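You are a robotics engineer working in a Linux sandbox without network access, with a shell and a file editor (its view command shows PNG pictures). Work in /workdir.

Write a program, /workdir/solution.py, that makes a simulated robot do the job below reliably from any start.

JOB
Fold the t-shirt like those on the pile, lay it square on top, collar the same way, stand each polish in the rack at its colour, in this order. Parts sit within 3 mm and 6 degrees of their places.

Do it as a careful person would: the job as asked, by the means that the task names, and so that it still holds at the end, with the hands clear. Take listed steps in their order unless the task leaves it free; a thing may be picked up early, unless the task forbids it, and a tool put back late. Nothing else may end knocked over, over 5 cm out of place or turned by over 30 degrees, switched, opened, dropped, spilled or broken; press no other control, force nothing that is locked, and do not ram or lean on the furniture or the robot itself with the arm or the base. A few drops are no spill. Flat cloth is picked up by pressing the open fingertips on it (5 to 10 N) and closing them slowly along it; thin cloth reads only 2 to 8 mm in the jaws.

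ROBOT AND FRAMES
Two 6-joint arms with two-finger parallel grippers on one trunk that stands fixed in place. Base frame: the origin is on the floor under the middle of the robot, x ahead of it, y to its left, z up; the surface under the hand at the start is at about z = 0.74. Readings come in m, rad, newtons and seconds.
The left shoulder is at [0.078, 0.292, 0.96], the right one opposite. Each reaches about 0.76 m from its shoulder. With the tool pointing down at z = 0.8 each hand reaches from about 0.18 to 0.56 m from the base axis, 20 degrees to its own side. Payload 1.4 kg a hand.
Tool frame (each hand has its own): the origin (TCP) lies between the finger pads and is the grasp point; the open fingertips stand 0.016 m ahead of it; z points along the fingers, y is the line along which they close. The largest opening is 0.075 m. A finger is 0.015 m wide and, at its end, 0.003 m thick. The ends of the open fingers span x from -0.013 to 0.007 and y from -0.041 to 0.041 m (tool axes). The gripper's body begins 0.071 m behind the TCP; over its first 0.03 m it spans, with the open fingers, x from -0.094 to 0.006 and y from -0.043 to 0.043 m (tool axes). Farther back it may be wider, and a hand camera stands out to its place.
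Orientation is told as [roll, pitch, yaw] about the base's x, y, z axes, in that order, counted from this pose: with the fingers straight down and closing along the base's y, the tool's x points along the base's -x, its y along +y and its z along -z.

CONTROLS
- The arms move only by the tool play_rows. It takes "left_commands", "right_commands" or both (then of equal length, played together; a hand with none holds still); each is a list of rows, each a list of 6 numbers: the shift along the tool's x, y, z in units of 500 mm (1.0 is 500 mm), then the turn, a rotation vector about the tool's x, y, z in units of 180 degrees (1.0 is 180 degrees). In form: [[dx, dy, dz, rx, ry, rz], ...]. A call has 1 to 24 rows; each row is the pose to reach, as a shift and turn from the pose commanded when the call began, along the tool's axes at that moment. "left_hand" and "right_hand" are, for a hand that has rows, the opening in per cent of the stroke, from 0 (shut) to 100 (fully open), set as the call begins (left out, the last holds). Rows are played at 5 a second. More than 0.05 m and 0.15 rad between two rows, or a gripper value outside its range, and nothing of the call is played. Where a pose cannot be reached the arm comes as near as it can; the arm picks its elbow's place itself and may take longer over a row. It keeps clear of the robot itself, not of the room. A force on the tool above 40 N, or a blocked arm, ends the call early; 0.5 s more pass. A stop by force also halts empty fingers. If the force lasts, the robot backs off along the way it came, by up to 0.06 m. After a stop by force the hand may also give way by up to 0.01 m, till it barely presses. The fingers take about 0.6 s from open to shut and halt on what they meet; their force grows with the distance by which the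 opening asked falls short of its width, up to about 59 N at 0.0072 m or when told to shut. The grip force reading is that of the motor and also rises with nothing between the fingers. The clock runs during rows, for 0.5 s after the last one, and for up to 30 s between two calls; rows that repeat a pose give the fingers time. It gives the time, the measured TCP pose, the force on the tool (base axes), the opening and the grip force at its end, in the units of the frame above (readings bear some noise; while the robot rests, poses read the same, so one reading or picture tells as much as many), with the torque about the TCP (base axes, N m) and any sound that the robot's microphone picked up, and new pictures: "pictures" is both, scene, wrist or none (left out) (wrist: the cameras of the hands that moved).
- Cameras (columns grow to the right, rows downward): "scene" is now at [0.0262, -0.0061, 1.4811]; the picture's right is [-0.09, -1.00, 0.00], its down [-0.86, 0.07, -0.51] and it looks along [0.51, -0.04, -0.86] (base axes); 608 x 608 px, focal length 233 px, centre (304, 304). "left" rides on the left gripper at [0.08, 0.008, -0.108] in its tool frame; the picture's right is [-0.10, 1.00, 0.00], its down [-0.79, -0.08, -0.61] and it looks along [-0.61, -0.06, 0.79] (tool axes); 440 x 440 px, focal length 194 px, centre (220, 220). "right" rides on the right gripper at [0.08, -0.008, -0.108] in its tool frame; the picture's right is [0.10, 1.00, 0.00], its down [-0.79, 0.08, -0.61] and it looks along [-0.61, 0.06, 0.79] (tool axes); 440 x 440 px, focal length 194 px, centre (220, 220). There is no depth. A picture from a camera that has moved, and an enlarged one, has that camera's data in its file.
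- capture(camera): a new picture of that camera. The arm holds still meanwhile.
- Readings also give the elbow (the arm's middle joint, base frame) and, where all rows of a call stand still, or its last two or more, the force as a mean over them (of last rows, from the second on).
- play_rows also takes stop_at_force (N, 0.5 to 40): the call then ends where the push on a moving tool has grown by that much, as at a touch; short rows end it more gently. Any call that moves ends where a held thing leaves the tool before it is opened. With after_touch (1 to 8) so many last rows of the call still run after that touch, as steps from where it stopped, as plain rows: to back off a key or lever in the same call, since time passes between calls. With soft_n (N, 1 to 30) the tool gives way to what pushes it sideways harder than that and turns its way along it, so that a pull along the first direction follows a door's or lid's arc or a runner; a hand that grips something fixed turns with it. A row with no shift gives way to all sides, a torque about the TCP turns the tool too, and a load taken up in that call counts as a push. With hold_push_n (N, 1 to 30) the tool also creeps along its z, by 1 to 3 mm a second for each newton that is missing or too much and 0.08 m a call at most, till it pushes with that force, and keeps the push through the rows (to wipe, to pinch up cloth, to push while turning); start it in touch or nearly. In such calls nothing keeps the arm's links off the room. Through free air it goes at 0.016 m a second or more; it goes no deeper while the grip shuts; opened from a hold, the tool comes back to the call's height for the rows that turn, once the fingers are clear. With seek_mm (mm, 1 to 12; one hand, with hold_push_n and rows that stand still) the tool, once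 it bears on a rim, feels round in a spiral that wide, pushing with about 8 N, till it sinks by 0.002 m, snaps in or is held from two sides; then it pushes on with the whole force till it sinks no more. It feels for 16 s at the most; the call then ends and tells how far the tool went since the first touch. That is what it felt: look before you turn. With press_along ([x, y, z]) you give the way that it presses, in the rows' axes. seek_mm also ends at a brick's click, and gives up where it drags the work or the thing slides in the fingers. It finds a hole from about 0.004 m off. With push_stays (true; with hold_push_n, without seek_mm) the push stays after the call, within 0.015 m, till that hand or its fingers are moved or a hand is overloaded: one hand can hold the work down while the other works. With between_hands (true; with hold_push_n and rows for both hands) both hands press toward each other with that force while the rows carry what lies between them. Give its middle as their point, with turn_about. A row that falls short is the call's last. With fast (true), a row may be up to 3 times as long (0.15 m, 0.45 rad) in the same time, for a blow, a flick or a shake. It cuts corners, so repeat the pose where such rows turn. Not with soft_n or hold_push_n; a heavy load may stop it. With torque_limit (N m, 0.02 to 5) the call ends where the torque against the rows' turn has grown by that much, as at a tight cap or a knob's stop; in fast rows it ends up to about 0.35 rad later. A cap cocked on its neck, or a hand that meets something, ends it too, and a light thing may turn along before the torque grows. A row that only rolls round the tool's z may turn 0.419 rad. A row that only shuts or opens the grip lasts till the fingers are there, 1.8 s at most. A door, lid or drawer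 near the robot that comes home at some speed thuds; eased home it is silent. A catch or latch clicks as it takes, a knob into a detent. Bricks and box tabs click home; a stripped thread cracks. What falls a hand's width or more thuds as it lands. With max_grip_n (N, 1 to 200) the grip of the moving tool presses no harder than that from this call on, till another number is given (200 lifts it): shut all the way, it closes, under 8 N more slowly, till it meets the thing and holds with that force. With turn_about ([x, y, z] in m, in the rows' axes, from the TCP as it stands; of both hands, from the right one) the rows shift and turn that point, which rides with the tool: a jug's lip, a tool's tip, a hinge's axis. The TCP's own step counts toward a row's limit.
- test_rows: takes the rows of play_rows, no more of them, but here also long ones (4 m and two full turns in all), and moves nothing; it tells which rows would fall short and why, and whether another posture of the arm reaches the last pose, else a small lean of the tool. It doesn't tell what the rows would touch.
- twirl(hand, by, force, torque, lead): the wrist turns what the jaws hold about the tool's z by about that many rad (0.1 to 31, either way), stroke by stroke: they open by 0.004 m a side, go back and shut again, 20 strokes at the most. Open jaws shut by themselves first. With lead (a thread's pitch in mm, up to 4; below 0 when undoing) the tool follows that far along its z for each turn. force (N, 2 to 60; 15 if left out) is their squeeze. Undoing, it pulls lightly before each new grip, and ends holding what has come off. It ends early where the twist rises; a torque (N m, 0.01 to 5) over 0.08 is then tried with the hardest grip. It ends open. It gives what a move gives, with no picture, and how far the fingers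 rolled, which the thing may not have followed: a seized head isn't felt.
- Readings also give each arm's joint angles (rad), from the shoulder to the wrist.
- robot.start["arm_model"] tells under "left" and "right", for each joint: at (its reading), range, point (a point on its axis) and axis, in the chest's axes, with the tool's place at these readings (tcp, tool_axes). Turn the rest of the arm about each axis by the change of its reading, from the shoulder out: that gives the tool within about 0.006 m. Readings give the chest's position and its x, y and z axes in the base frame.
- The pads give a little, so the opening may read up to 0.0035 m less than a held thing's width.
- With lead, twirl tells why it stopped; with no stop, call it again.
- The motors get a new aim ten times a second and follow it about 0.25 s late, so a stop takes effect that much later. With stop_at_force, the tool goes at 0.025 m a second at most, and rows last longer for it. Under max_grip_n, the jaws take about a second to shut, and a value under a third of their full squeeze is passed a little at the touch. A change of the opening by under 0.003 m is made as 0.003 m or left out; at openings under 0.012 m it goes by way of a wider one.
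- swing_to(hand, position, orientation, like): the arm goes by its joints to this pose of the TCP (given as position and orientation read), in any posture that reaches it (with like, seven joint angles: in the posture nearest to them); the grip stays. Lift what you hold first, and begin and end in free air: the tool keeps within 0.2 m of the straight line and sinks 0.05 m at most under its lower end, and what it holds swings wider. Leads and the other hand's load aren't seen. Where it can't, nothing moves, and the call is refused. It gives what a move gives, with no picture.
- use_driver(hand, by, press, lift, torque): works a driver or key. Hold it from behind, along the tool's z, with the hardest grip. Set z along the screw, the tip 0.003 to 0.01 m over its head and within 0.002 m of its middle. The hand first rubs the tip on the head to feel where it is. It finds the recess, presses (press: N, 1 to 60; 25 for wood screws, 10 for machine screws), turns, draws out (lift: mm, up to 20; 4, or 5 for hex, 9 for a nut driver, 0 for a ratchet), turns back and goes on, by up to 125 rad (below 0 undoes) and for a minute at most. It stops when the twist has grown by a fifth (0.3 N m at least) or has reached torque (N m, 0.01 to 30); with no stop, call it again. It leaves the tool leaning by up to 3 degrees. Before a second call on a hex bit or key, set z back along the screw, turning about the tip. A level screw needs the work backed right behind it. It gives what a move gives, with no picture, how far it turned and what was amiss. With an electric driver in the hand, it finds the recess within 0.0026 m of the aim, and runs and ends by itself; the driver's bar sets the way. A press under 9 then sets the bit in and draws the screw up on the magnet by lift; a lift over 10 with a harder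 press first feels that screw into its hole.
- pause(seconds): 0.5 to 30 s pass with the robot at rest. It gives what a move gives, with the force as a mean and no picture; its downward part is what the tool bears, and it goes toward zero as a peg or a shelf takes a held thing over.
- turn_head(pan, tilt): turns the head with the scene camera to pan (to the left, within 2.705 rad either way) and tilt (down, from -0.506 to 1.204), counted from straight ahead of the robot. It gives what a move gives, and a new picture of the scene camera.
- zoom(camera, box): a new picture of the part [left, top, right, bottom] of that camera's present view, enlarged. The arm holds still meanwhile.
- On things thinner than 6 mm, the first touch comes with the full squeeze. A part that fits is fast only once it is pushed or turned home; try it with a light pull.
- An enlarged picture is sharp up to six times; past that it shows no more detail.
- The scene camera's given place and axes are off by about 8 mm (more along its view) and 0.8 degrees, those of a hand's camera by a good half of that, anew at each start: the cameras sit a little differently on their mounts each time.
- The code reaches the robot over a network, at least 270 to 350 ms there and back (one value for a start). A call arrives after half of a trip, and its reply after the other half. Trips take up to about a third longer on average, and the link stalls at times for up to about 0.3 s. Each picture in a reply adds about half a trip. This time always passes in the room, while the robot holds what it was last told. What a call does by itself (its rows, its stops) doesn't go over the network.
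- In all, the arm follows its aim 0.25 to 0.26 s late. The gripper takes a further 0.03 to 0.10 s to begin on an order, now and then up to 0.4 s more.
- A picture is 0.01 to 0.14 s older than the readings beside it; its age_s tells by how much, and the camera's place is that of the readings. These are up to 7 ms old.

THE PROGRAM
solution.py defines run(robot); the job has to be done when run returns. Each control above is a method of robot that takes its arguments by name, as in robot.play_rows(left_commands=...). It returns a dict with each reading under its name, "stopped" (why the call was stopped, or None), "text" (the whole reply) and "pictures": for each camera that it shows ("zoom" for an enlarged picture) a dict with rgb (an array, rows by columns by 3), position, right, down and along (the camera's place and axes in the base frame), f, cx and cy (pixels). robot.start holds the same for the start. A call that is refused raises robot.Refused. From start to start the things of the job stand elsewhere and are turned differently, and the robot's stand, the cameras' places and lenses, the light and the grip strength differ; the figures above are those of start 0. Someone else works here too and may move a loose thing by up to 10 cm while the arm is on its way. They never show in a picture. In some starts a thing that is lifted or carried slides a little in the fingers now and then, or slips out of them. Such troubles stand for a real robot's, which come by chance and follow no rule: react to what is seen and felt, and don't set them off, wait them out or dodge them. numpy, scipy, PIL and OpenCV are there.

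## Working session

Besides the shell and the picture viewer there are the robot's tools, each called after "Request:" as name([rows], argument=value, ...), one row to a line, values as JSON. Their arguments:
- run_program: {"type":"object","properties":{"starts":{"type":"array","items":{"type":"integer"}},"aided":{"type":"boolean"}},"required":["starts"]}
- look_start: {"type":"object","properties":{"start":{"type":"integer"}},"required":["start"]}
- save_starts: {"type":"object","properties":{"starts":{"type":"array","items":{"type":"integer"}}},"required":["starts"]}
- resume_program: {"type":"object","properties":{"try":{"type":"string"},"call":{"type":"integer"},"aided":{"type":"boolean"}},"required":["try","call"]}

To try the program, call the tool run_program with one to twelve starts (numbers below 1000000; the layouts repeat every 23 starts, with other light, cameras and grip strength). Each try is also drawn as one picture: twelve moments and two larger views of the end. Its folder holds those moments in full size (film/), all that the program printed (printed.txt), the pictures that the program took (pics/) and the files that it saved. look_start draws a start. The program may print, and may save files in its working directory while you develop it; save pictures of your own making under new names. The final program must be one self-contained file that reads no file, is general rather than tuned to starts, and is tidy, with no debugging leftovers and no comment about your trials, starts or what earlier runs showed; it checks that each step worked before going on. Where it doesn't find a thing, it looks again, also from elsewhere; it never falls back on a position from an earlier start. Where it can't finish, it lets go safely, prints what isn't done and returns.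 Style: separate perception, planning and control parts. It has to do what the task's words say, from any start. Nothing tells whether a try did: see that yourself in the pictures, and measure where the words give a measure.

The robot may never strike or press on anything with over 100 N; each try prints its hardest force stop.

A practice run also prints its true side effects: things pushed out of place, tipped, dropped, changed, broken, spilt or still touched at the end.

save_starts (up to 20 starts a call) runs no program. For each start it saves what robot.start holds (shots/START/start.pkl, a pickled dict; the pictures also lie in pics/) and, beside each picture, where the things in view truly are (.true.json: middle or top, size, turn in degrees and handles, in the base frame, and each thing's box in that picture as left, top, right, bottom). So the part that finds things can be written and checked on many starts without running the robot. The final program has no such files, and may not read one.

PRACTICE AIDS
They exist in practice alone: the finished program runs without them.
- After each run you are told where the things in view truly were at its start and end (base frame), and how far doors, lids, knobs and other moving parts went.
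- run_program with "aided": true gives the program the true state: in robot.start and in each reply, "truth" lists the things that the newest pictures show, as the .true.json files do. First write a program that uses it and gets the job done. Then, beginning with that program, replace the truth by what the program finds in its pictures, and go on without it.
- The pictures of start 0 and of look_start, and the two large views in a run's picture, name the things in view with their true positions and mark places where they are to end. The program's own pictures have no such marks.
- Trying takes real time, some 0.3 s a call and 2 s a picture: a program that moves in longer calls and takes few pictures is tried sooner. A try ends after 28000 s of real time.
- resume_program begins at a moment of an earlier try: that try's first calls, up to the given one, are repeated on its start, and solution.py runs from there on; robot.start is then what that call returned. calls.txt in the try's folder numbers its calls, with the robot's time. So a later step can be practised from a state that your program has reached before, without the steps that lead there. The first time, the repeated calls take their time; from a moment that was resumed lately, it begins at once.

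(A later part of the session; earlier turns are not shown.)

Request:
run_program(starts=[0,1,4,5,7,9,11,21], aided=true)

```text
start 0: the program ran to its end; ended at 262 s after 113 calls; force stops 1, the hardest at 40 N; side effects: tee pile was pushed out of place; picture: runs/026_start0/film.png
truly, at the start (base frame, m): green t-shirt middle [0.524, -0.14, 0.742], its own corners (two of the hem, then the upper outer ends) [[0.264, 0.042, 0.742], [0.264, -0.322, 0.743], [0.651, -0.415, 0.743], [0.651, 0.134, 0.743]], the middle of its top edge [0.748, -0.14, 0.742], 100% lying open; party rack middle [0.665, 0.279, 0.75], turned -38.0 degrees; party polish middle [0.597, 0.154, 0.766], turned -81.0 degrees; party polish middle [0.514, 0.343, 0.766], turned 145.0 degrees; party polish middle [0.514, 0.15, 0.766], turned -52.0 degrees; party polish middle [0.415, 0.123, 0.766], turned -143.0 degrees; party polish middle [0.452, 0.228, 0.766], turned 179.0 degrees
truly, at the end (base frame, m): green t-shirt middle [0.501, -0.075, 0.747], its own corners (two of the hem, then the upper outer ends) [[0.358, 0.07, 0.75], [0.692, -0.044, 0.741], [0.685, -0.131, 0.741], [0.303, 0.007, 0.741]], the middle of its top edge [0.544, 0.045, 0.744], 53% lying open; party rack middle [0.665, 0.279, 0.75], turned -38.0 degrees; party polish middle [0.597, 0.154, 0.766], turned -81.0 degrees; party polish middle [0.514, 0.343, 0.766], turned 145.0 degrees; party polish middle [0.514, 0.15, 0.766], turned -52.0 degrees; party polish middle [0.415, 0.123, 0.766], turned -143.0 degrees; party polish middle [0.452, 0.228, 0.766], turned 179.0 degrees; folded green t-shirt middle [0.485, -0.577, 0.771], turned -74.0 degrees; folded green t-shirt middle [0.53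, -0.574, 0.75], turned -97.0 degrees
ext_push(self.pile, berth)
  File "solution.py", line 756, in next_push
    there = self.next_place(pile.row, berth)
  File "solution.py", line 751, in next_place
    raise Trouble("the pile cannot be pushed to where it is needed")
<run_path>.Trouble: the pile cannot be pushed to where it is needed

start 1: the program ran to its end; ended at 256 s after 108 calls; force stops 1, the hardest at 40 N; side effects: none; picture: runs/026_start1/film.png
truly, at the start (base frame, m): green t-shirt middle [0.474, -0.14, 0.742], its own corners (two of the hem, then the upper outer ends) [[0.214, 0.042, 0.742], [0.214, -0.322, 0.743], [0.601, -0.415, 0.743], [0.601, 0.134, 0.743]], the middle of its top edge [0.698, -0.14, 0.742], 100% lying open; party rack middle [0.635, 0.263, 0.75], turned -119.0 degrees; party polish middle [0.43, 0.134, 0.766], turned -119.0 degrees; party polish middle [0.46, 0.405, 0.766], turned -133.0 degrees; party polish middle [0.395, 0.313, 0.766], turned 53.0 degrees; party polish middle [0.4, 0.182, 0.766], turned -104.0 degrees; party polish middle [0.423, 0.23, 0.766], turned 84.0 degrees
truly, at the end (base frame, m): green t-shirt middle [0.506, -0.076, 0.748], its own corners (two of the hem, then the upper outer ends) [[0.381, 0.042, 0.742], [0.692, -0.058, 0.741], [0.677, -0.131, 0.741], [0.324, 0.002, 0.741]], the middle of its top edge [0.56, 0.039, 0.743], 52% lying open; party rack middle [0.635, 0.263, 0.75], turned -119.0 degrees; party polish middle [0.43, 0.134, 0.766], turned -119.0 degrees; party polish middle [0.46, 0.405, 0.766], turned -133.0 degrees; party polish middle [0.395, 0.313, 0.766], turned 53.0 degrees; party polish middle [0.4, 0.182, 0.766], turned -104.0 degrees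; party polish middle [0.423, 0.23, 0.766], turned 84.0 degrees; folded green t-shirt middle [0.433, -0.568, 0.771], turned -105.0 degrees; folded green t-shirt middle [0.436, -0.584, 0.75], turned -98.0 degrees

start 4: the program ran to its end; ended at 227 s after 96 calls; force stops 0; side effects: none; picture: runs/026_start4/film.png
truly, at the start (base frame, m): green t-shirt middle [0.474, -0.19, 0.742], its own corners (two of the hem, then the upper outer ends) [[0.214, -0.008, 0.742], [0.214, -0.372, 0.743], [0.601, -0.465, 0.743], [0.601, 0.084, 0.743]], the middle of its top edge [0.698, -0.19, 0.742], 100% lying open; party rack middle [0.582, 0.183, 0.75], turned -103.0 degrees; party polish middle [0.456, 0.105, 0.766], turned 20.0 degrees; party polish middle [0.439, 0.251, 0.766], turned 99.0 degrees; party polish middle [0.379, 0.299, 0.766], turned -127.0 degrees; party polish middle [0.391, 0.199, 0.766], turned 173.0 degrees; party polish middle [0.296, 0.147, 0.766], turned 142.0 degrees
truly, at the end (base frame, m): green t-shirt middle [0.501, -0.074, 0.748], its own corners (two of the hem, then the upper outer ends) [[0.354, 0.069, 0.746], [0.68, -0.051, 0.749], [0.661, -0.117, 0.741], [0.347, 0.052, 0.752]], the middle of its top edge [0.537, 0.047, 0.742], 49% lying open; party rack middle [0.582, 0.183, 0.75], turned -103.0 degrees; party polish middle [0.421, 0.074, 0.752], turned 162.0 degrees; party polish middle [0.439, 0.251, 0.766], turned 99.0 degrees; party polish middle [0.379, 0.299, 0.766], turned -127.0 degrees; party polish middle [0.391, 0.199, 0.766], turned 173.0 degrees; party polish middle [0.296, 0.147, 0.766], turned 142.0 degrees; folded green t-shirt middle [0.437, -0.615, 0.771], turned -107.0 degrees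; folded green t-shirt middle [0.437, -0.622, 0.75], turned -107.0 degrees

start 5: the program ran to its end; ended at 233 s after 96 calls; force stops 0; side effects: none; picture: runs/026_start5/film.png
truly, at the start (base frame, m): green t-shirt middle [0.474, -0.14, 0.742], its own corners (two of the hem, then the upper outer ends) [[0.214, 0.042, 0.742], [0.214, -0.322, 0.743], [0.601, -0.415, 0.743], [0.601, 0.134, 0.743]], the middle of its top edge [0.698, -0.14, 0.742], 100% lying open; party rack middle [0.706, 0.308, 0.75], turned 113.0 degrees; party polish middle [0.354, 0.146, 0.766], turned -64.0 degrees; party polish middle [0.568, 0.283, 0.766], turned 169.0 degrees; party polish middle [0.23, 0.141, 0.766], turned 128.0 degrees; party polish middle [0.492, 0.351, 0.766], turned 132.0 degrees; party polish middle [0.48, 0.203, 0.766], turned 23.0 degrees
truly, at the end (base frame, m): green t-shirt middle [0.608, -0.134, 0.752], its own corners (two of the hem, then the upper outer ends) [[0.421, -0.12, 0.742], [0.697, -0.043, 0.741], [0.738, -0.1, 0.741], [0.462, -0.199, 0.741]], the middle of its top edge [0.541, -0.018, 0.746], 39% lying open; party rack middle [0.706, 0.308, 0.75], turned 113.0 degrees; party polish middle [0.354, 0.146, 0.766], turned -64.0 degrees; party polish middle [0.568, 0.283, 0.766], turned 169.0 degrees; party polish middle [0.23, 0.141, 0.766], turned 128.0 degrees; party polish middle [0.492, 0.351, 0.766], turned 132.0 degrees; party polish middle [0.48, 0.203, 0.766], turned 23.0 degrees; folded green t-shirt middle [0.451, -0.575, 0.771], turned -120.0 degrees; folded green t-shirt middle [0.452, -0.573, 0.75], turned -123.0 degrees

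start 7: the program ran to its end; ended at 169 s after 71 calls; force stops 0; side effects: none; picture: runs/026_start7/film.png
truly, at the start (base frame, m): green t-shirt middle [0.474, -0.14, 0.742], its own corners (two of the hem, then the upper outer ends) [[0.214, 0.042, 0.742], [0.214, -0.322, 0.743], [0.601, -0.415, 0.743], [0.601, 0.134, 0.743]], the middle of its top edge [0.698, -0.14, 0.742], 100% lying open; party rack middle [0.586, 0.323, 0.75], turned -94.0 degrees; party polish middle [0.423, 0.164, 0.766], turned -18.0 degrees; party polish middle [0.482, 0.243, 0.766], turned -123.0 degrees; party polish middle [0.269, 0.148, 0.766], turned 21.0 degrees; party polish middle [0.353, 0.166, 0.766], turned -58.0 degrees; party polish middle [0.32, 0.108, 0.766], turned -174.0 degrees
truly, at the end (base frame, m): green t-shirt middle [0.499, -0.071, 0.747], its own corners (two of the hem, then the upper outer ends) [[0.353, 0.062, 0.742], [0.683, -0.012, 0.742], [0.671, -0.12, 0.741], [0.326, -0.004, 0.741]], the middle of its top edge [0.541, 0.04, 0.746], 53% lying open; party rack middle [0.586, 0.323, 0.75], turned -94.0 degrees; party polish middle [0.423, 0.164, 0.766], turned -18.0 degrees; party polish middle [0.482, 0.243, 0.766], turned -123.0 degrees; party polish middle [0.269, 0.148, 0.766], turned 21.0 degrees; party polish middle [0.353, 0.166, 0.766], turned -58.0 degrees; party polish middle [0.32, 0.108, 0.766], turned -174.0 degrees; folded green t-shirt middle [0.405, -0.554, 0.771], turned -68.0 degrees; folded green t-shirt middle [0.41, -0.557, 0.75], turned -70.0 degrees

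start 9: the program ran to its end; ended at 308 s after 130 calls; force stops 3, the hardest at 40 N; side effects: none; picture: runs/026_start9/film.png
truly, at the start (base frame, m): green t-shirt middle [0.524, -0.14, 0.742], its own corners (two of the hem, then the upper outer ends) [[0.264, 0.042, 0.742], [0.264, -0.322, 0.743], [0.651, -0.415, 0.743], [0.651, 0.134, 0.743]], the middle of its top edge [0.748, -0.14, 0.742], 100% lying open; party rack middle [0.65, 0.244, 0.75], turned -108.0 degrees; party polish middle [0.386, 0.123, 0.766], turned -107.0 degrees; party polish middle [0.456, 0.318, 0.766], turned 63.0 degrees; party polish middle [0.354, 0.316, 0.766], turned -3.0 degrees; party polish middle [0.526, 0.242, 0.766], turned 148.0 degrees; party polish middle [0.423, 0.267, 0.766], turned 16.0 degrees
truly, at the end (base frame, m): green t-shirt middle [0.537, -0.114, 0.748], its own corners (two of the hem, then the upper outer ends) [[0.343, -0.039, 0.746], [0.675, -0.023, 0.741], [0.713, -0.099, 0.741], [0.327, -0.134, 0.741]], the middle of its top edge [0.526, 0.016, 0.745], 48% lying open; party rack middle [0.65, 0.244, 0.75], turned -108.0 degrees; party polish middle [0.386, 0.123, 0.766], turned -107.0 degrees; party polish middle [0.456, 0.318, 0.766], turned 63.0 degrees; party polish middle [0.354, 0.316, 0.766], turned -3.0 degrees; party polish middle [0.526, 0.242, 0.766], turned 148.0 degrees; party polish middle [0.423, 0.267, 0.766], turned 16.0 degrees; folded green t-shirt middle [0.53, -0.582, 0.771], turned -111.0 degrees; folded green t-shirt middle [0.53, -0.589, 0.75], turned -104.0 degrees

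start 11: the program ran to its end; ended at 278 s after 115 calls; force stops 1, the hardest at 40 N; side effects: none; picture: runs/026_start11/film.png
truly, at the start (base frame, m): green t-shirt middle [0.474, -0.14, 0.742], its own corners (two of the hem, then the upper outer ends) [[0.214, 0.042, 0.742], [0.214, -0.322, 0.743], [0.601, -0.415, 0.743], [0.601, 0.134, 0.743]], the middle of its top edge [0.698, -0.14, 0.742], 100% lying open; party rack middle [0.578, 0.295, 0.75], turned -33.0 degrees; party polish middle [0.42, 0.113, 0.766], turned -82.0 degrees; party polish middle [0.444, 0.299, 0.766], turned -147.0 degrees; party polish middle [0.265, 0.218, 0.766], turned 102.0 degrees; party polish middle [0.353, 0.131, 0.766], turned -52.0 degrees; party polish middle [0.225, 0.142, 0.766], turned -95.0 degrees
truly, at the end (base frame, m): green t-shirt middle [0.505, -0.073, 0.747], its own corners (two of the hem, then the upper outer ends) [[0.391, 0.092, 0.748], [0.676, -0.065, 0.742], [0.676, -0.119, 0.741], [0.346, -0.026, 0.741]], the middle of its top edge [0.546, 0.046, 0.745], 52% lying open; party rack middle [0.578, 0.295, 0.75], turned -33.0 degrees; party polish middle [0.394, 0.063, 0.753], turned -6.0 degrees; party polish middle [0.444, 0.299, 0.766], turned -147.0 degrees; party polish middle [0.265, 0.218, 0.766], turned 102.0 degrees; party polish middle [0.353, 0.131, 0.766], turned -52.0 degrees; party polish middle [0.225, 0.142, 0.766], turned -95.0 degrees; folded green t-shirt middle [0.488, -0.58, 0.771], turned -59.0 degrees; folded green t-shirt middle [0.49, -0.573, 0.75], turned -57.0 degrees

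start 21: the program ran to its end; ended at 186 s after 79 calls; force stops 1, the hardest at 40 N; side effects: none; picture: runs/026_start21/film.png
truly, at the start (base frame, m): green t-shirt middle [0.474, -0.14, 0.742], its own corners (two of the hem, then the upper outer ends) [[0.214, 0.042, 0.742], [0.214, -0.322, 0.743], [0.601, -0.414, 0.743], [0.601, 0.134, 0.743]], the middle of its top edge [0.698, -0.14, 0.742], 100% lying open; party rack middle [0.672, 0.248, 0.75], turned -43.0 degrees; party polish middle [0.379, 0.144, 0.766], turned -12.0 degrees; party polish middle [0.506, 0.242, 0.766], turned -39.0 degrees; party polish middle [0.481, 0.439, 0.766], turned -82.0 degrees; party polish middle [0.308, 0.111, 0.766], turned -116.0 degrees; party polish middle [0.492, 0.308, 0.766], turned 20.0 degrees; folded green t-shirt middle [0.352, -0.504, 0.771], turned -91.0 degrees; folded green t-shirt middle [0.349, -0.502, 0.75], turned -94.0 degrees
truly, at the end (base frame, m): green t-shirt middle [0.503, -0.081, 0.749], its own corners (two of the hem, then the upper outer ends) [[0.361, 0.049, 0.742], [0.697, -0.057, 0.742], [0.679, -0.139, 0.741], [0.329, -0.009, 0.741]], the middle of its top edge [0.552, 0.031, 0.742], 50% lying open; party rack middle [0.672, 0.248, 0.75], turned -43.0 degrees; party polish middle [0.379, 0.144, 0.766], turned -12.0 degrees; party polish middle [0.506, 0.242, 0.766], turned -39.0 degrees; party polish middle [0.481, 0.439, 0.766], turned -82.0 degrees; party polish middle [0.308, 0.111, 0.766], turned -116.0 degrees; party polish middle [0.492, 0.308, 0.766], turned 20.0 degrees; folded green t-shirt middle [0.349, -0.504, 0.771], turned -92.0 degrees; folded green t-shirt middle [0.351, -0.507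, 0.75], turned -94.0 degrees
```

```bash
cd /workdir; cp solution.py sol026.py; sed -i 's/ est-top {f(np.array(c\[.est.\]\[:3\])-a\[-1\]) if c\[.est.\] else None} lag {np.round(sh\[-1\]\[3:\]).astype(int) if sh else ..}/ /; s/ top-low / t-l /' pl.py; python3 pl.py 026 0 1 4 5 7 9 11 21 | sed 's/, \+/,/g; s/  \+/ /g'
```

```text
== 0
s86 f 0 u 54 [180,4,-44] plan 7,50,-20 low 3,39,-19 t-l 3,3,1 [1 4 2]
s86 f -6 u -52 [180,0,-36] plan 1,103,48 low 8,68,33 t-l -70,45,33 [ -9 11 -15] R
s180 f -5 u -27 [180,4,0] plan -30,-42,19 low -1,-4,2 t-l -78,11,50 [-42 -20 3]
s355 f 8 u -32 [180,4,0] plan 18,98,15 low 21,74,7 t-l -77,7,51 F
s86 f -1 u 4 [180,-13,0] plan -25,8,-0 low -12,3,-2 t-l -85,10,52 [-25 9 -17]
s355 f 1 u -32 [180,4,0] plan 6,22,6 low 10,39,6 t-l -85,0,52 [ 0 5 -2]
s180 f 4 u 20 [180,11,0] plan -25,-81,-26 low -11,-119,-26 t-l -83,29,52 [-3 -6 -3]
s270 f -5 u 53 [90,30,-10] plan 48,-61,-25 low 9,-20,-2 t-l -49,-12,27 [ 4 -5 -3]
s270 f 0 u 41 [90,30,0] plan 23,-75,-23 low 30,-91,-9 t-l -45,-3,23 [ 1 -4 -2]
== 1
s86 f -3 u -50 [180,4,-28] plan 1,90,36 low -8,89,38 t-l -21,25,7 [-4 10 -7] R
s180 f -4 u -27 [180,4,0] plan -48,-37,22 low -54,-31,15 t-l -26,15,9 [-8 0 1]
s355 f 5 u -32 [180,4,0] plan 68,146,35 low 78,159,39 t-l -35,4,7 [-1 10 0]
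s180 f 10 u 20 [180,11,0] plan -23,-93,-37 low -40,-100,-30 t-l -20,18,8 [-6 0 -2]
s355 f 7 u 22 [180,11,0] plan 28,32,-16 low 18,25,-5 t-l -17,22,6 F
s180 f 2 u 8 [180,11,0] plan -21,-25,-3 low -18,-21,2 t-l -20,18,2 [-4 -7 1]
s270 f 2 u 50 [90,30,0] plan 43,-64,-29 low 29,-48,-24 t-l -9,9,-5 [-1 -5 -2]
s270 f 3 u 30 [180,11,0] plan 7,-82,-27 low -7,-83,-32 t-l -2,18,-6 [-4 -6 -2]
s355 f -5 u -46 [-90,30,0] plan 11,-5,5 low 15,-5,4 t-l -3,16,-7 [ 3 -6 2]
== 4
s86 f -1 u -42 [180,4,-44] plan 3,111,36 low 0,108,36 t-l 1,1,4 [-4 11 -6]
s86 f -1 u -41 [180,-6,-44] plan -60,86,33 low -68,76,38 t-l 0,7,4 [-7 8 -3]
s355 f -5 u -22 [180,4,0] plan 41,75,20 low 54,85,19 t-l -11,5,4 [ 0 8 -2]
s180 f 7 u 20 [180,11,0] plan -25,-80,-30 low -31,-81,-26 t-l -2,2,3 [-7 -5 -2]
s355 f 5 u 22 [180,11,0] plan 28,29,-14 low 33,29,-9 t-l -4,3,2 [1 8 0]
s270 f-10 u 51 [90,30,10] plan 40,-109,-29 low 38,-96,-33 t-l -5,-2,2 [-3 -6 -3]
s270 f -6 u 30 [180,11,0] plan -17,-120,-24 low -19,-129,-25 t-l 0,7,0 [-5 -5 -2]
== 5
s86 f -9 u -38 [180,0,-44] plan 34,132,55 low 21,105,56 t-l 1,3,4 [-4 8 -6]
s86 f -1 u -48 [180,-6,-44] plan -85,85,44 low -78,70,47 t-l -5,6,5 [-6 5 -2]
s355 f 0 u -17 [180,4,0] plan 11,39,5 low 22,55,6 t-l -10,4,5 [2 6 1]
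s355 f 8 u 22 [180,11,0] plan 24,67,-30 low 8,88,-22 t-l 1,4,6 [4 1 2]
s270 f 1 u 30 [180,11,0] plan 73,-117,-61 low 72,-113,-62 t-l -1,7,5 [ 0 -6 -2]
s270 f 4 u 10 [180,11,0] plan -44,-226,-27 low -54,-206,-26 t-l 0,-2,3 [-4 -6 -1]
s355 f 2 u -21 [90,30,0] plan 9,-6,1 low 6,-3,0 t-l -1,-2,3 [ 12 -11 2]
== 7
s86 f -1 u -20 [180,-13,-28] plan -59,110,20 low -64,94,26 t-l -1,9,3 [-11 14 -6]
s355 f -5 u -25 [180,4,0] plan 71,104,32 low 85,114,29 t-l -14,4,4 [-3 8 -2]
s180 f 10 u 20 [180,11,0] plan -45,-105,-46 low -55,-102,-40 t-l -5,7,2 [-7 -3 -3]
s270 f-11 u 36 [90,30,-10] plan 40,-116,-14 low 40,-104,-15 t-l -5,3,2 [ 1 -2 -1]
== 9
s86 f 1 u -47 [180,-6,-44] plan 10,97,33 low 20,59,27 t-l -7,18,14 [ -7 13 -20]
s86 f 6 u 52 [180,-6,-44] plan -7,26,-12 low -14,33,-14 t-l 2,29,13 [-1 5 -1]
s86 f 4 u -62 [180,0,-44] plan -38,87,37 low -37,77,33 t-l -69,35,35 [-13 10 -19] R
s180 f -5 u -27 [180,4,0] plan -16,-28,10 low -1,-2,2 t-l -77,10,44 [-22 -15 0]
s355 f 6 u -32 [180,4,0] plan 11,48,12 low 18,69,13 t-l -75,-8,44 [ 4 16 0]
s355 f 8 u 22 [180,11,0] plan 25,66,-34 low 1,2,-2 t-l -49,83,10 F F
s270 f -3 u 31 [180,11,20] plan 65,-98,-22 low 14,-24,-8 t-l -5,12,-11 [ 3 -8 -2]
s270 f 2 u 19 [180,11,20] plan 23,-115,-19 low 24,-105,-30 t-l 0,7,-10 [-2 -9 -1]
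s270 f 4 u 3 [180,11,10] plan -23,-121,-8 low -20,-117,-18 t-l 1,7,-9 [-4 -5 -1] F
s270 f -4 u -51 [180,11,10] plan -8,-16,8 low -3,-9,2 t-l -1,5,-6 [-3 -3 1]
s86 f -5 u -25 [180,11,-36] plan 5,9,3 low 4,4,3 t-l 0,7,-7 [ 0 6 -4]
== 11
s355 f 12 u 45 [-90,23,0] plan 62,25,-33 low 71,19,-30 t-l 2,-3,3 [4 0 1]
s86 f 6 u 6 [180,0,-44] plan -1,40,-5 low -1,35,-4 t-l 3,6,1 [-1 10 -2]
s86 f 7 u -63 [180,0,-44] plan -42,112,43 low -77,122,55 t-l -4,8,4 [-7 12 -9] R
s86 f -5 u -35 [180,-20,0] plan -62,38,28 low -58,41,29 t-l -16,4,3 [-10 5 -2]
s180 f 5 u 15 [180,11,0] plan -41,-136,-26 low -54,-132,-23 t-l -6,3,1 [ 3 -6 1]
s355 f -1 u 22 [180,11,0] plan 37,36,-13 low 42,39,-13 t-l -8,4,1 [12 9 1]
s270 f -3 u 15 [90,30,-10] plan 50,-63,-6 low 44,-55,-6 t-l -6,1,0 [12 -4 2]
s270 f -1 u 9 [90,30,0] plan 47,-72,-5 low 17,-21,-3 t-l -2,-8,-2 [ 46 -46 5]
s270 f -1 u 4 [90,30,0] plan 24,-42,-1 low 15,-22,0 t-l -2,-8,-2 F
s270 f -4 u 10 [90,30,0] plan 9,-18,-0 low 14,-27,0 t-l -2,-7,-2 [ 7 -8 2]
== 21
s86 f -4 u -35 [180,0,0] plan -15,86,37 low -18,81,32 t-l 3,4,4 [-4 8 1]
s355 f -8 u -32 [180,4,0] plan 69,68,49 low 87,79,45 t-l -4,3,3 [1 5 2]
s180 f 6 u 20 [180,11,0] plan -74,-108,-55 low -76,-97,-44 t-l -3,-1,1 [-12 -1 0]
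s86 f 1 u 40 [180,11,0] plan -6,11,-5 low -8,14,-1 t-l -3,-1,1 [-3 2 2] F
s270 f 1 u 30 [180,11,0] plan 22,-80,-30 low 17,-82,-32 t-l -2,3,2 [ 0 -4 0]
```

```bash
cd /workdir; ls; wc -l src/*; cat mk.sh; cat src/a_geometry.py
```

```text
__pycache__
cal.pkl
cal.py
crop.py
e1.py
e2.py
e3.py
e4.py
e5.py
e6.py
f1.py
f2.py
f3.py
f4.py
f5.py
f6.py
f7.py
fake.py
grid.py
hang.py
keys.py
kin.py
lay.py
lib0.py
lib1.py
lk.py
m.png
m0.png
m1.png
m_a_slid.png
m_a_strip.png
m_b_packet.png
m_b_staged.png
m_c_end.png
m_c_mid.png
m_d_nudge.png
mk.sh
mont.py
p025.pkl
p1.py
pc.py
pd.py
pf.py
pics
pl.py
po.py
pushes.pkl
runs
shots
sol023.py
sol025.py
sol026.py
solution.py
src
src_023
start0
summ.py
surv.py
sv2.py
t1.py
t2.py
t3.py
t4.py
t4.txt
t5.py
t6.py
t7.py
t8.py
t9.py
tv.py
wristfit.pkl
x1.py
x2.py
x3.py
x4.py
  246 src/a_geometry.py
  278 src/b_perception.py
  270 src/c_planning.py
  150 src/d_control.py
   58 src/dbg.py
  144 src/e_job.py
 1146 total
#!/bin/bash
cd /workdir; (cat src/[a-e]_*.py; python3 keys.py; cat src/dbg.py "$@") > solution.py; python3 -m py_compile solution.py; date
"""Folds a t-shirt onto a pile of folded ones and stands nail polishes in their rack.

The left hand cannot reach the pile, and a neat fold takes two hands. So the pile is slid to
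where both hands reach, the shirt is folded onto it, and the pile is slid back to its place.

Lengths are in metres and angles in degrees unless a name says otherwise. A pose is a pair of the
fingertips' place and the tool's axes, both in the base frame.
"""
import collections
import copy

import cv2
import numpy as np
from scipy import ndimage, optimize, stats
from scipy.spatial.transform import Rotation

# ======================================================================================
# Geometry
# ======================================================================================
HANDS = ("left", "right")
UP = np.array([0.0, 0.0, 1.0])
TABLE = 0.74
TOOL_DOWN = np.diag([-1.0, 1.0, -1.0])
FULL_OPENING = 0.075
TIP = 0.016                                   # fingertips ahead of the TCP
LENS = np.array([0.08, 0.0, -0.108 - TIP])    # hand camera, from the fingertips in tool axes
WAIST = {"left": np.array([0.06, 0.3, 0.96]),  # on each arm's upright axis, level with its shoulder
         "right": np.array([0.06, -0.3, 0.96])}
SHOULDER_OUT, UPPER_ARM, FOREARM, WRIST_LINK, WRIST_ZERO = 0.02, 0.264, 0.2523, 0.074, 1.331
HAND = np.array([0.044, 0.0, 0.166 + TIP])    # from the last two axes to the fingertips
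STIFFNESS = np.array([80.0, 80.0, 80.0, 10.0, 10.0, 10.0])  # of the joints, N m / rad


class Trouble(Exception):
    """A step could not be done."""


def unit(angle):
    angle = np.radians(angle)
    return np.stack([np.cos(angle), np.sin(angle)], -1)


def bearing(vector):
    vector = np.asarray(vector)
    return np.degrees(np.arctan2(vector[..., 1], vector[..., 0]))


def wrap(angle):
    return (angle + 180) % 360 - 180


def length(vector):
    return np.linalg.norm(vector, axis=-1)


def at_height(xy, z):
    xy = np.asarray(xy, float)
    return np.concatenate([xy, np.broadcast_to(z, xy.shape[:-1])[..., None]], -1)


def turn_between(first, second):
    """The rotation vector (rad, base axes) that takes one set of axes to another."""
    return Rotation.from_matrix(second @ first.T).as_rotvec()


def turned(axes, rotation_vector):
    rotations = Rotation.from_rotvec(np.reshape(rotation_vector, (-1, 3))).as_matrix()
    return rotations.reshape(np.shape(rotation_vector) + (3,)) @ axes


class Frame:
    """A place on the table with a direction; its coordinates run ahead and to the left."""

    def __init__(self, origin, angle):
        self.origin, self.angle = np.array(origin[:2], float), float(angle)
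        self.ahead, self.left, self.row = unit(angle), unit(angle + 90), np.r_[self.origin, angle]

    def point(self, ahead, left=0.0):
        return self.origin + np.multiply.outer(ahead, self.ahead) + np.multiply.outer(left, self.left)

    def to_base(self, local):
        local = np.asarray(local, float)
        return self.point(local[..., 0], local[..., 1])

    def to_local(self, xy):
        offset = np.asarray(xy)[..., :2] - self.origin
        return np.stack([offset @ self.ahead, offset @ self.left], -1)

    def moved(self, ahead=0.0, left=0.0, turn=0.0):
        return Frame(self.point(ahead, left), self.angle + turn)

    def towards(self, other, share):
        return Frame(self.origin + share * (other.origin - self.origin),
                     self.angle + share * wrap(other.angle - self.angle))

    def near(self, other, distance, angle):
        return length(self.origin - other.origin) <= distance and abs(wrap(self.angle - other.angle)) <= angle


def tilted(axes, tilt):
    """Axes after the fingers have swung along the level vector tilt, by as many degrees as that is long."""
    tilt = np.radians(tilt)
    return turned(axes, np.stack([tilt[..., 1], -tilt[..., 0], 0 * tilt[..., 0]], -1))


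def attitude(heading, tilt=(0.0, 0.0)):
    """Tool axes: fingers down with the camera behind as seen along heading, then tilted."""
    return tilted(turned(TOOL_DOWN, np.multiply.outer(np.radians(heading), UP)), tilt)


def raised(pose, height):
    return pose[0] + height * UP, pose[1]


def backed(pose, distance):
    return pose[0] - distance * pose[1][:, 2], pose[1]


def at_plate(x, y, z):
    """Whether a hand camera would meet the plate that the robot's arms stand on."""
    return (x < 0.21) & (abs(y) < 0.49) & (z < 0.92)


def posture(waist, place, axes):
    """Swing, reach and height of the wrist, and lean, side tilt and roll of the tool (rad)."""
    x, z = axes[..., 0], axes[..., 2]
    wrist = place - axes @ HAND - waist
    out = wrist[..., :2]
    radial = at_height(out / length(out)[..., None], 0.0)
    lean = np.arctan2((z * radial).sum(-1), -z[..., 2])
    side = np.arcsin(np.clip((z * np.cross(UP, radial)).sum(-1), -1, 1))
    unrolled = -(np.cos(lean)[..., None] * radial + np.sin(lean)[..., None] * UP)
    roll = np.arctan2(-(np.cross(unrolled, x) * z).sum(-1), (unrolled * x).sum(-1))
    return np.array([np.arctan2(out[..., 1], out[..., 0]), length(out), wrist[..., 2], lean, side, roll])


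def pose_of(waist, stance):
    """The inverse of posture."""
    swing, reach, height, lean, side, roll = stance
    radial = np.array([np.cos(swing), np.sin(swing), 0.0])
    unrolled = -(np.cos(lean) * radial + np.sin(lean) * UP)
    z = np.cos(side) * (np.sin(lean) * radial - np.cos(lean) * UP) + np.sin(side) * np.cross(UP, radial)
    x = np.cos(roll) * unrolled - np.sin(roll) * np.cross(z, unrolled)
    axes = np.stack([x, np.cross(z, x), z], 1)
    return waist + height * UP + reach * radial + axes @ HAND, axes


def arm_bend(stance):
    """Span from shoulder to forearm's end, the upper arm's slant and the wrist's pitch (rad)."""
    _, reach, height, lean, _, _ = stance
    out = reach - WRIST_LINK * np.sin(lean) - SHOULDER_OUT
    up = height + WRIST_LINK * np.cos(lean)
    span = np.hypot(out, up)
    cosine = (UPPER_ARM ** 2 + span ** 2 - FOREARM ** 2) / (2 * UPPER_ARM * span)
    slant = np.arctan2(out, up) - np.arccos(np.clip(cosine, -1, 1))
    rise = np.arctan2(up - UPPER_ARM * np.cos(slant), out - UPPER_ARM * np.sin(slant))
    return span, slant, WRIST_ZERO - lean + rise


def joint_axes(waist, pose):
    """A point and a direction for each joint's axis, from the shoulder out."""
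    stance = posture(waist, *pose)
    swing, reach, height, lean, _, _ = stance
    slant = arm_bend(stance)[1]
    radial = np.array([np.cos(swing), np.sin(swing), 0.0])
    across = np.array([-radial[1], radial[0], 0.0])
    shoulder = waist + SHOULDER_OUT * radial
    elbow = shoulder + UPPER_ARM * (np.sin(slant) * radial + np.cos(slant) * UP)
    wrist = waist + height * UP + reach * radial
    link = np.sin(lean) * radial - np.cos(lean) * UP
    return (np.array([waist, shoulder, elbow, wrist - WRIST_LINK * link, wrist, wrist]),
            np.array([UP, across, across, across, np.cross(link, across), pose[1][:, 2]]))


def bent(pose, joints, turns):
    """The pose after each of the joints has turned by so much (rad)."""
    place, axes = pose
    rotations = Rotation.from_rotvec(joints[1] * turns[:, None]).as_matrix()
    for point, rotation in zip(joints[0][::-1], rotations[::-1]):
        place, axes = point + rotation @ (place - point), rotation @ axes
    return place, axes


class Arm:
    """What an arm can reach, and how its true poses differ from those that it reads.

    error holds the six joints' offsets, a shift of the whole arm, its droop with reach, and the
    shift and turn of the camera on its mount.
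    """
    ERROR_SPREAD = np.array([0.012] * 3 + [0.05] * 3 + [0.015, 0.015, 0.008, 0.012] + [0.003] * 3 + [0.005] * 3)
    USUAL_DROOP = 0.02

    def __init__(self, hand, error=np.zeros(16)):
        self.hand, self.error = hand, error
        self.waist = WAIST[hand] + error[6:9]

    def offsets(self, joints):
        reach = length((joints[0][3] - joints[0][0])[:2])
        return self.error[:6] + self.error[9] * (reach - 0.35) * np.eye(6)[1]

    def true(self, reading):
        pose = reading[0] + self.error[6:9], reading[1]
        joints = joint_axes(self.waist, pose)
        return bent(pose, joints, self.offsets(joints))

    def reading(self, pose):
        joints = joint_axes(self.waist, pose)
        place, axes = bent(pose, joints, -self.offsets(joints))
        return place - self.error[6:9], axes

    def camera_error(self, reading, lens):
        """Shift and turn from where the hand camera is said to be to where it is."""
        place, axes = self.true(reading)
        true_lens = place + axes @ (reading[1].T @ (lens - reading[0]) + self.error[10:13])
        return np.r_[true_lens - lens, turn_between(reading[1], turned(axes, axes @ self.error[13:]))]

    def bearing(self, place):
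        return bearing(np.asarray(place)[..., :2] - self.waist[:2])

    def reaches(self, place, axes, span_limit=0.5):
        stance = posture(self.waist, place, axes)
        span, _, pitch = arm_bend(stance)
        lens = place + axes @ LENS
        return ((span < span_limit) & (span > 0.17) & (abs(pitch) < 1.42) & (abs(stance[4]) < 1.4)
                & (abs(stance[5]) < 2.02 - abs(self.error[5])) & (lens[..., 2] > TABLE + 0.032)
                & ~at_plate(*np.moveaxis(lens, -1, 0)))

    def nearest(self, place, axes, span_limit=0.5, level=False):
        """The reachable pose at a place that is tilted least from the axes wanted; if asked, with level jaws."""
        place, best = np.asarray(place, float), np.zeros(2)
        if not self.reaches(place, axes, span_limit):
            for step, count in ((6.0, 20), (1.0, 12)):
                steps = step * np.arange(-count, count + 1)
                tilts = best + (np.outer(steps, unit(bearing(axes[:, 1]) + 90)) if level
                                else np.stack(np.meshgrid(steps, steps), -1).reshape(-1, 2))
                tilts = tilts[self.reaches(place, tilted(axes, tilts), span_limit)]
                if not len(tilts):
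                    raise Trouble(f"the {self.hand} hand cannot reach {np.round(place, 2)}")
                best = tilts[length(tilts).argmin()]
        return place, tilted(axes, best)

    def pressing(self, pose, force):
        """The pose to aim at so that the soft arm, held up at pose, bears there with force (N)."""
        points, axes = joints = joint_axes(self.waist, pose)
        return bent(pose, joints, (np.cross(pose[0] - points, force) * axes).sum(1) / STIFFNESS)
```

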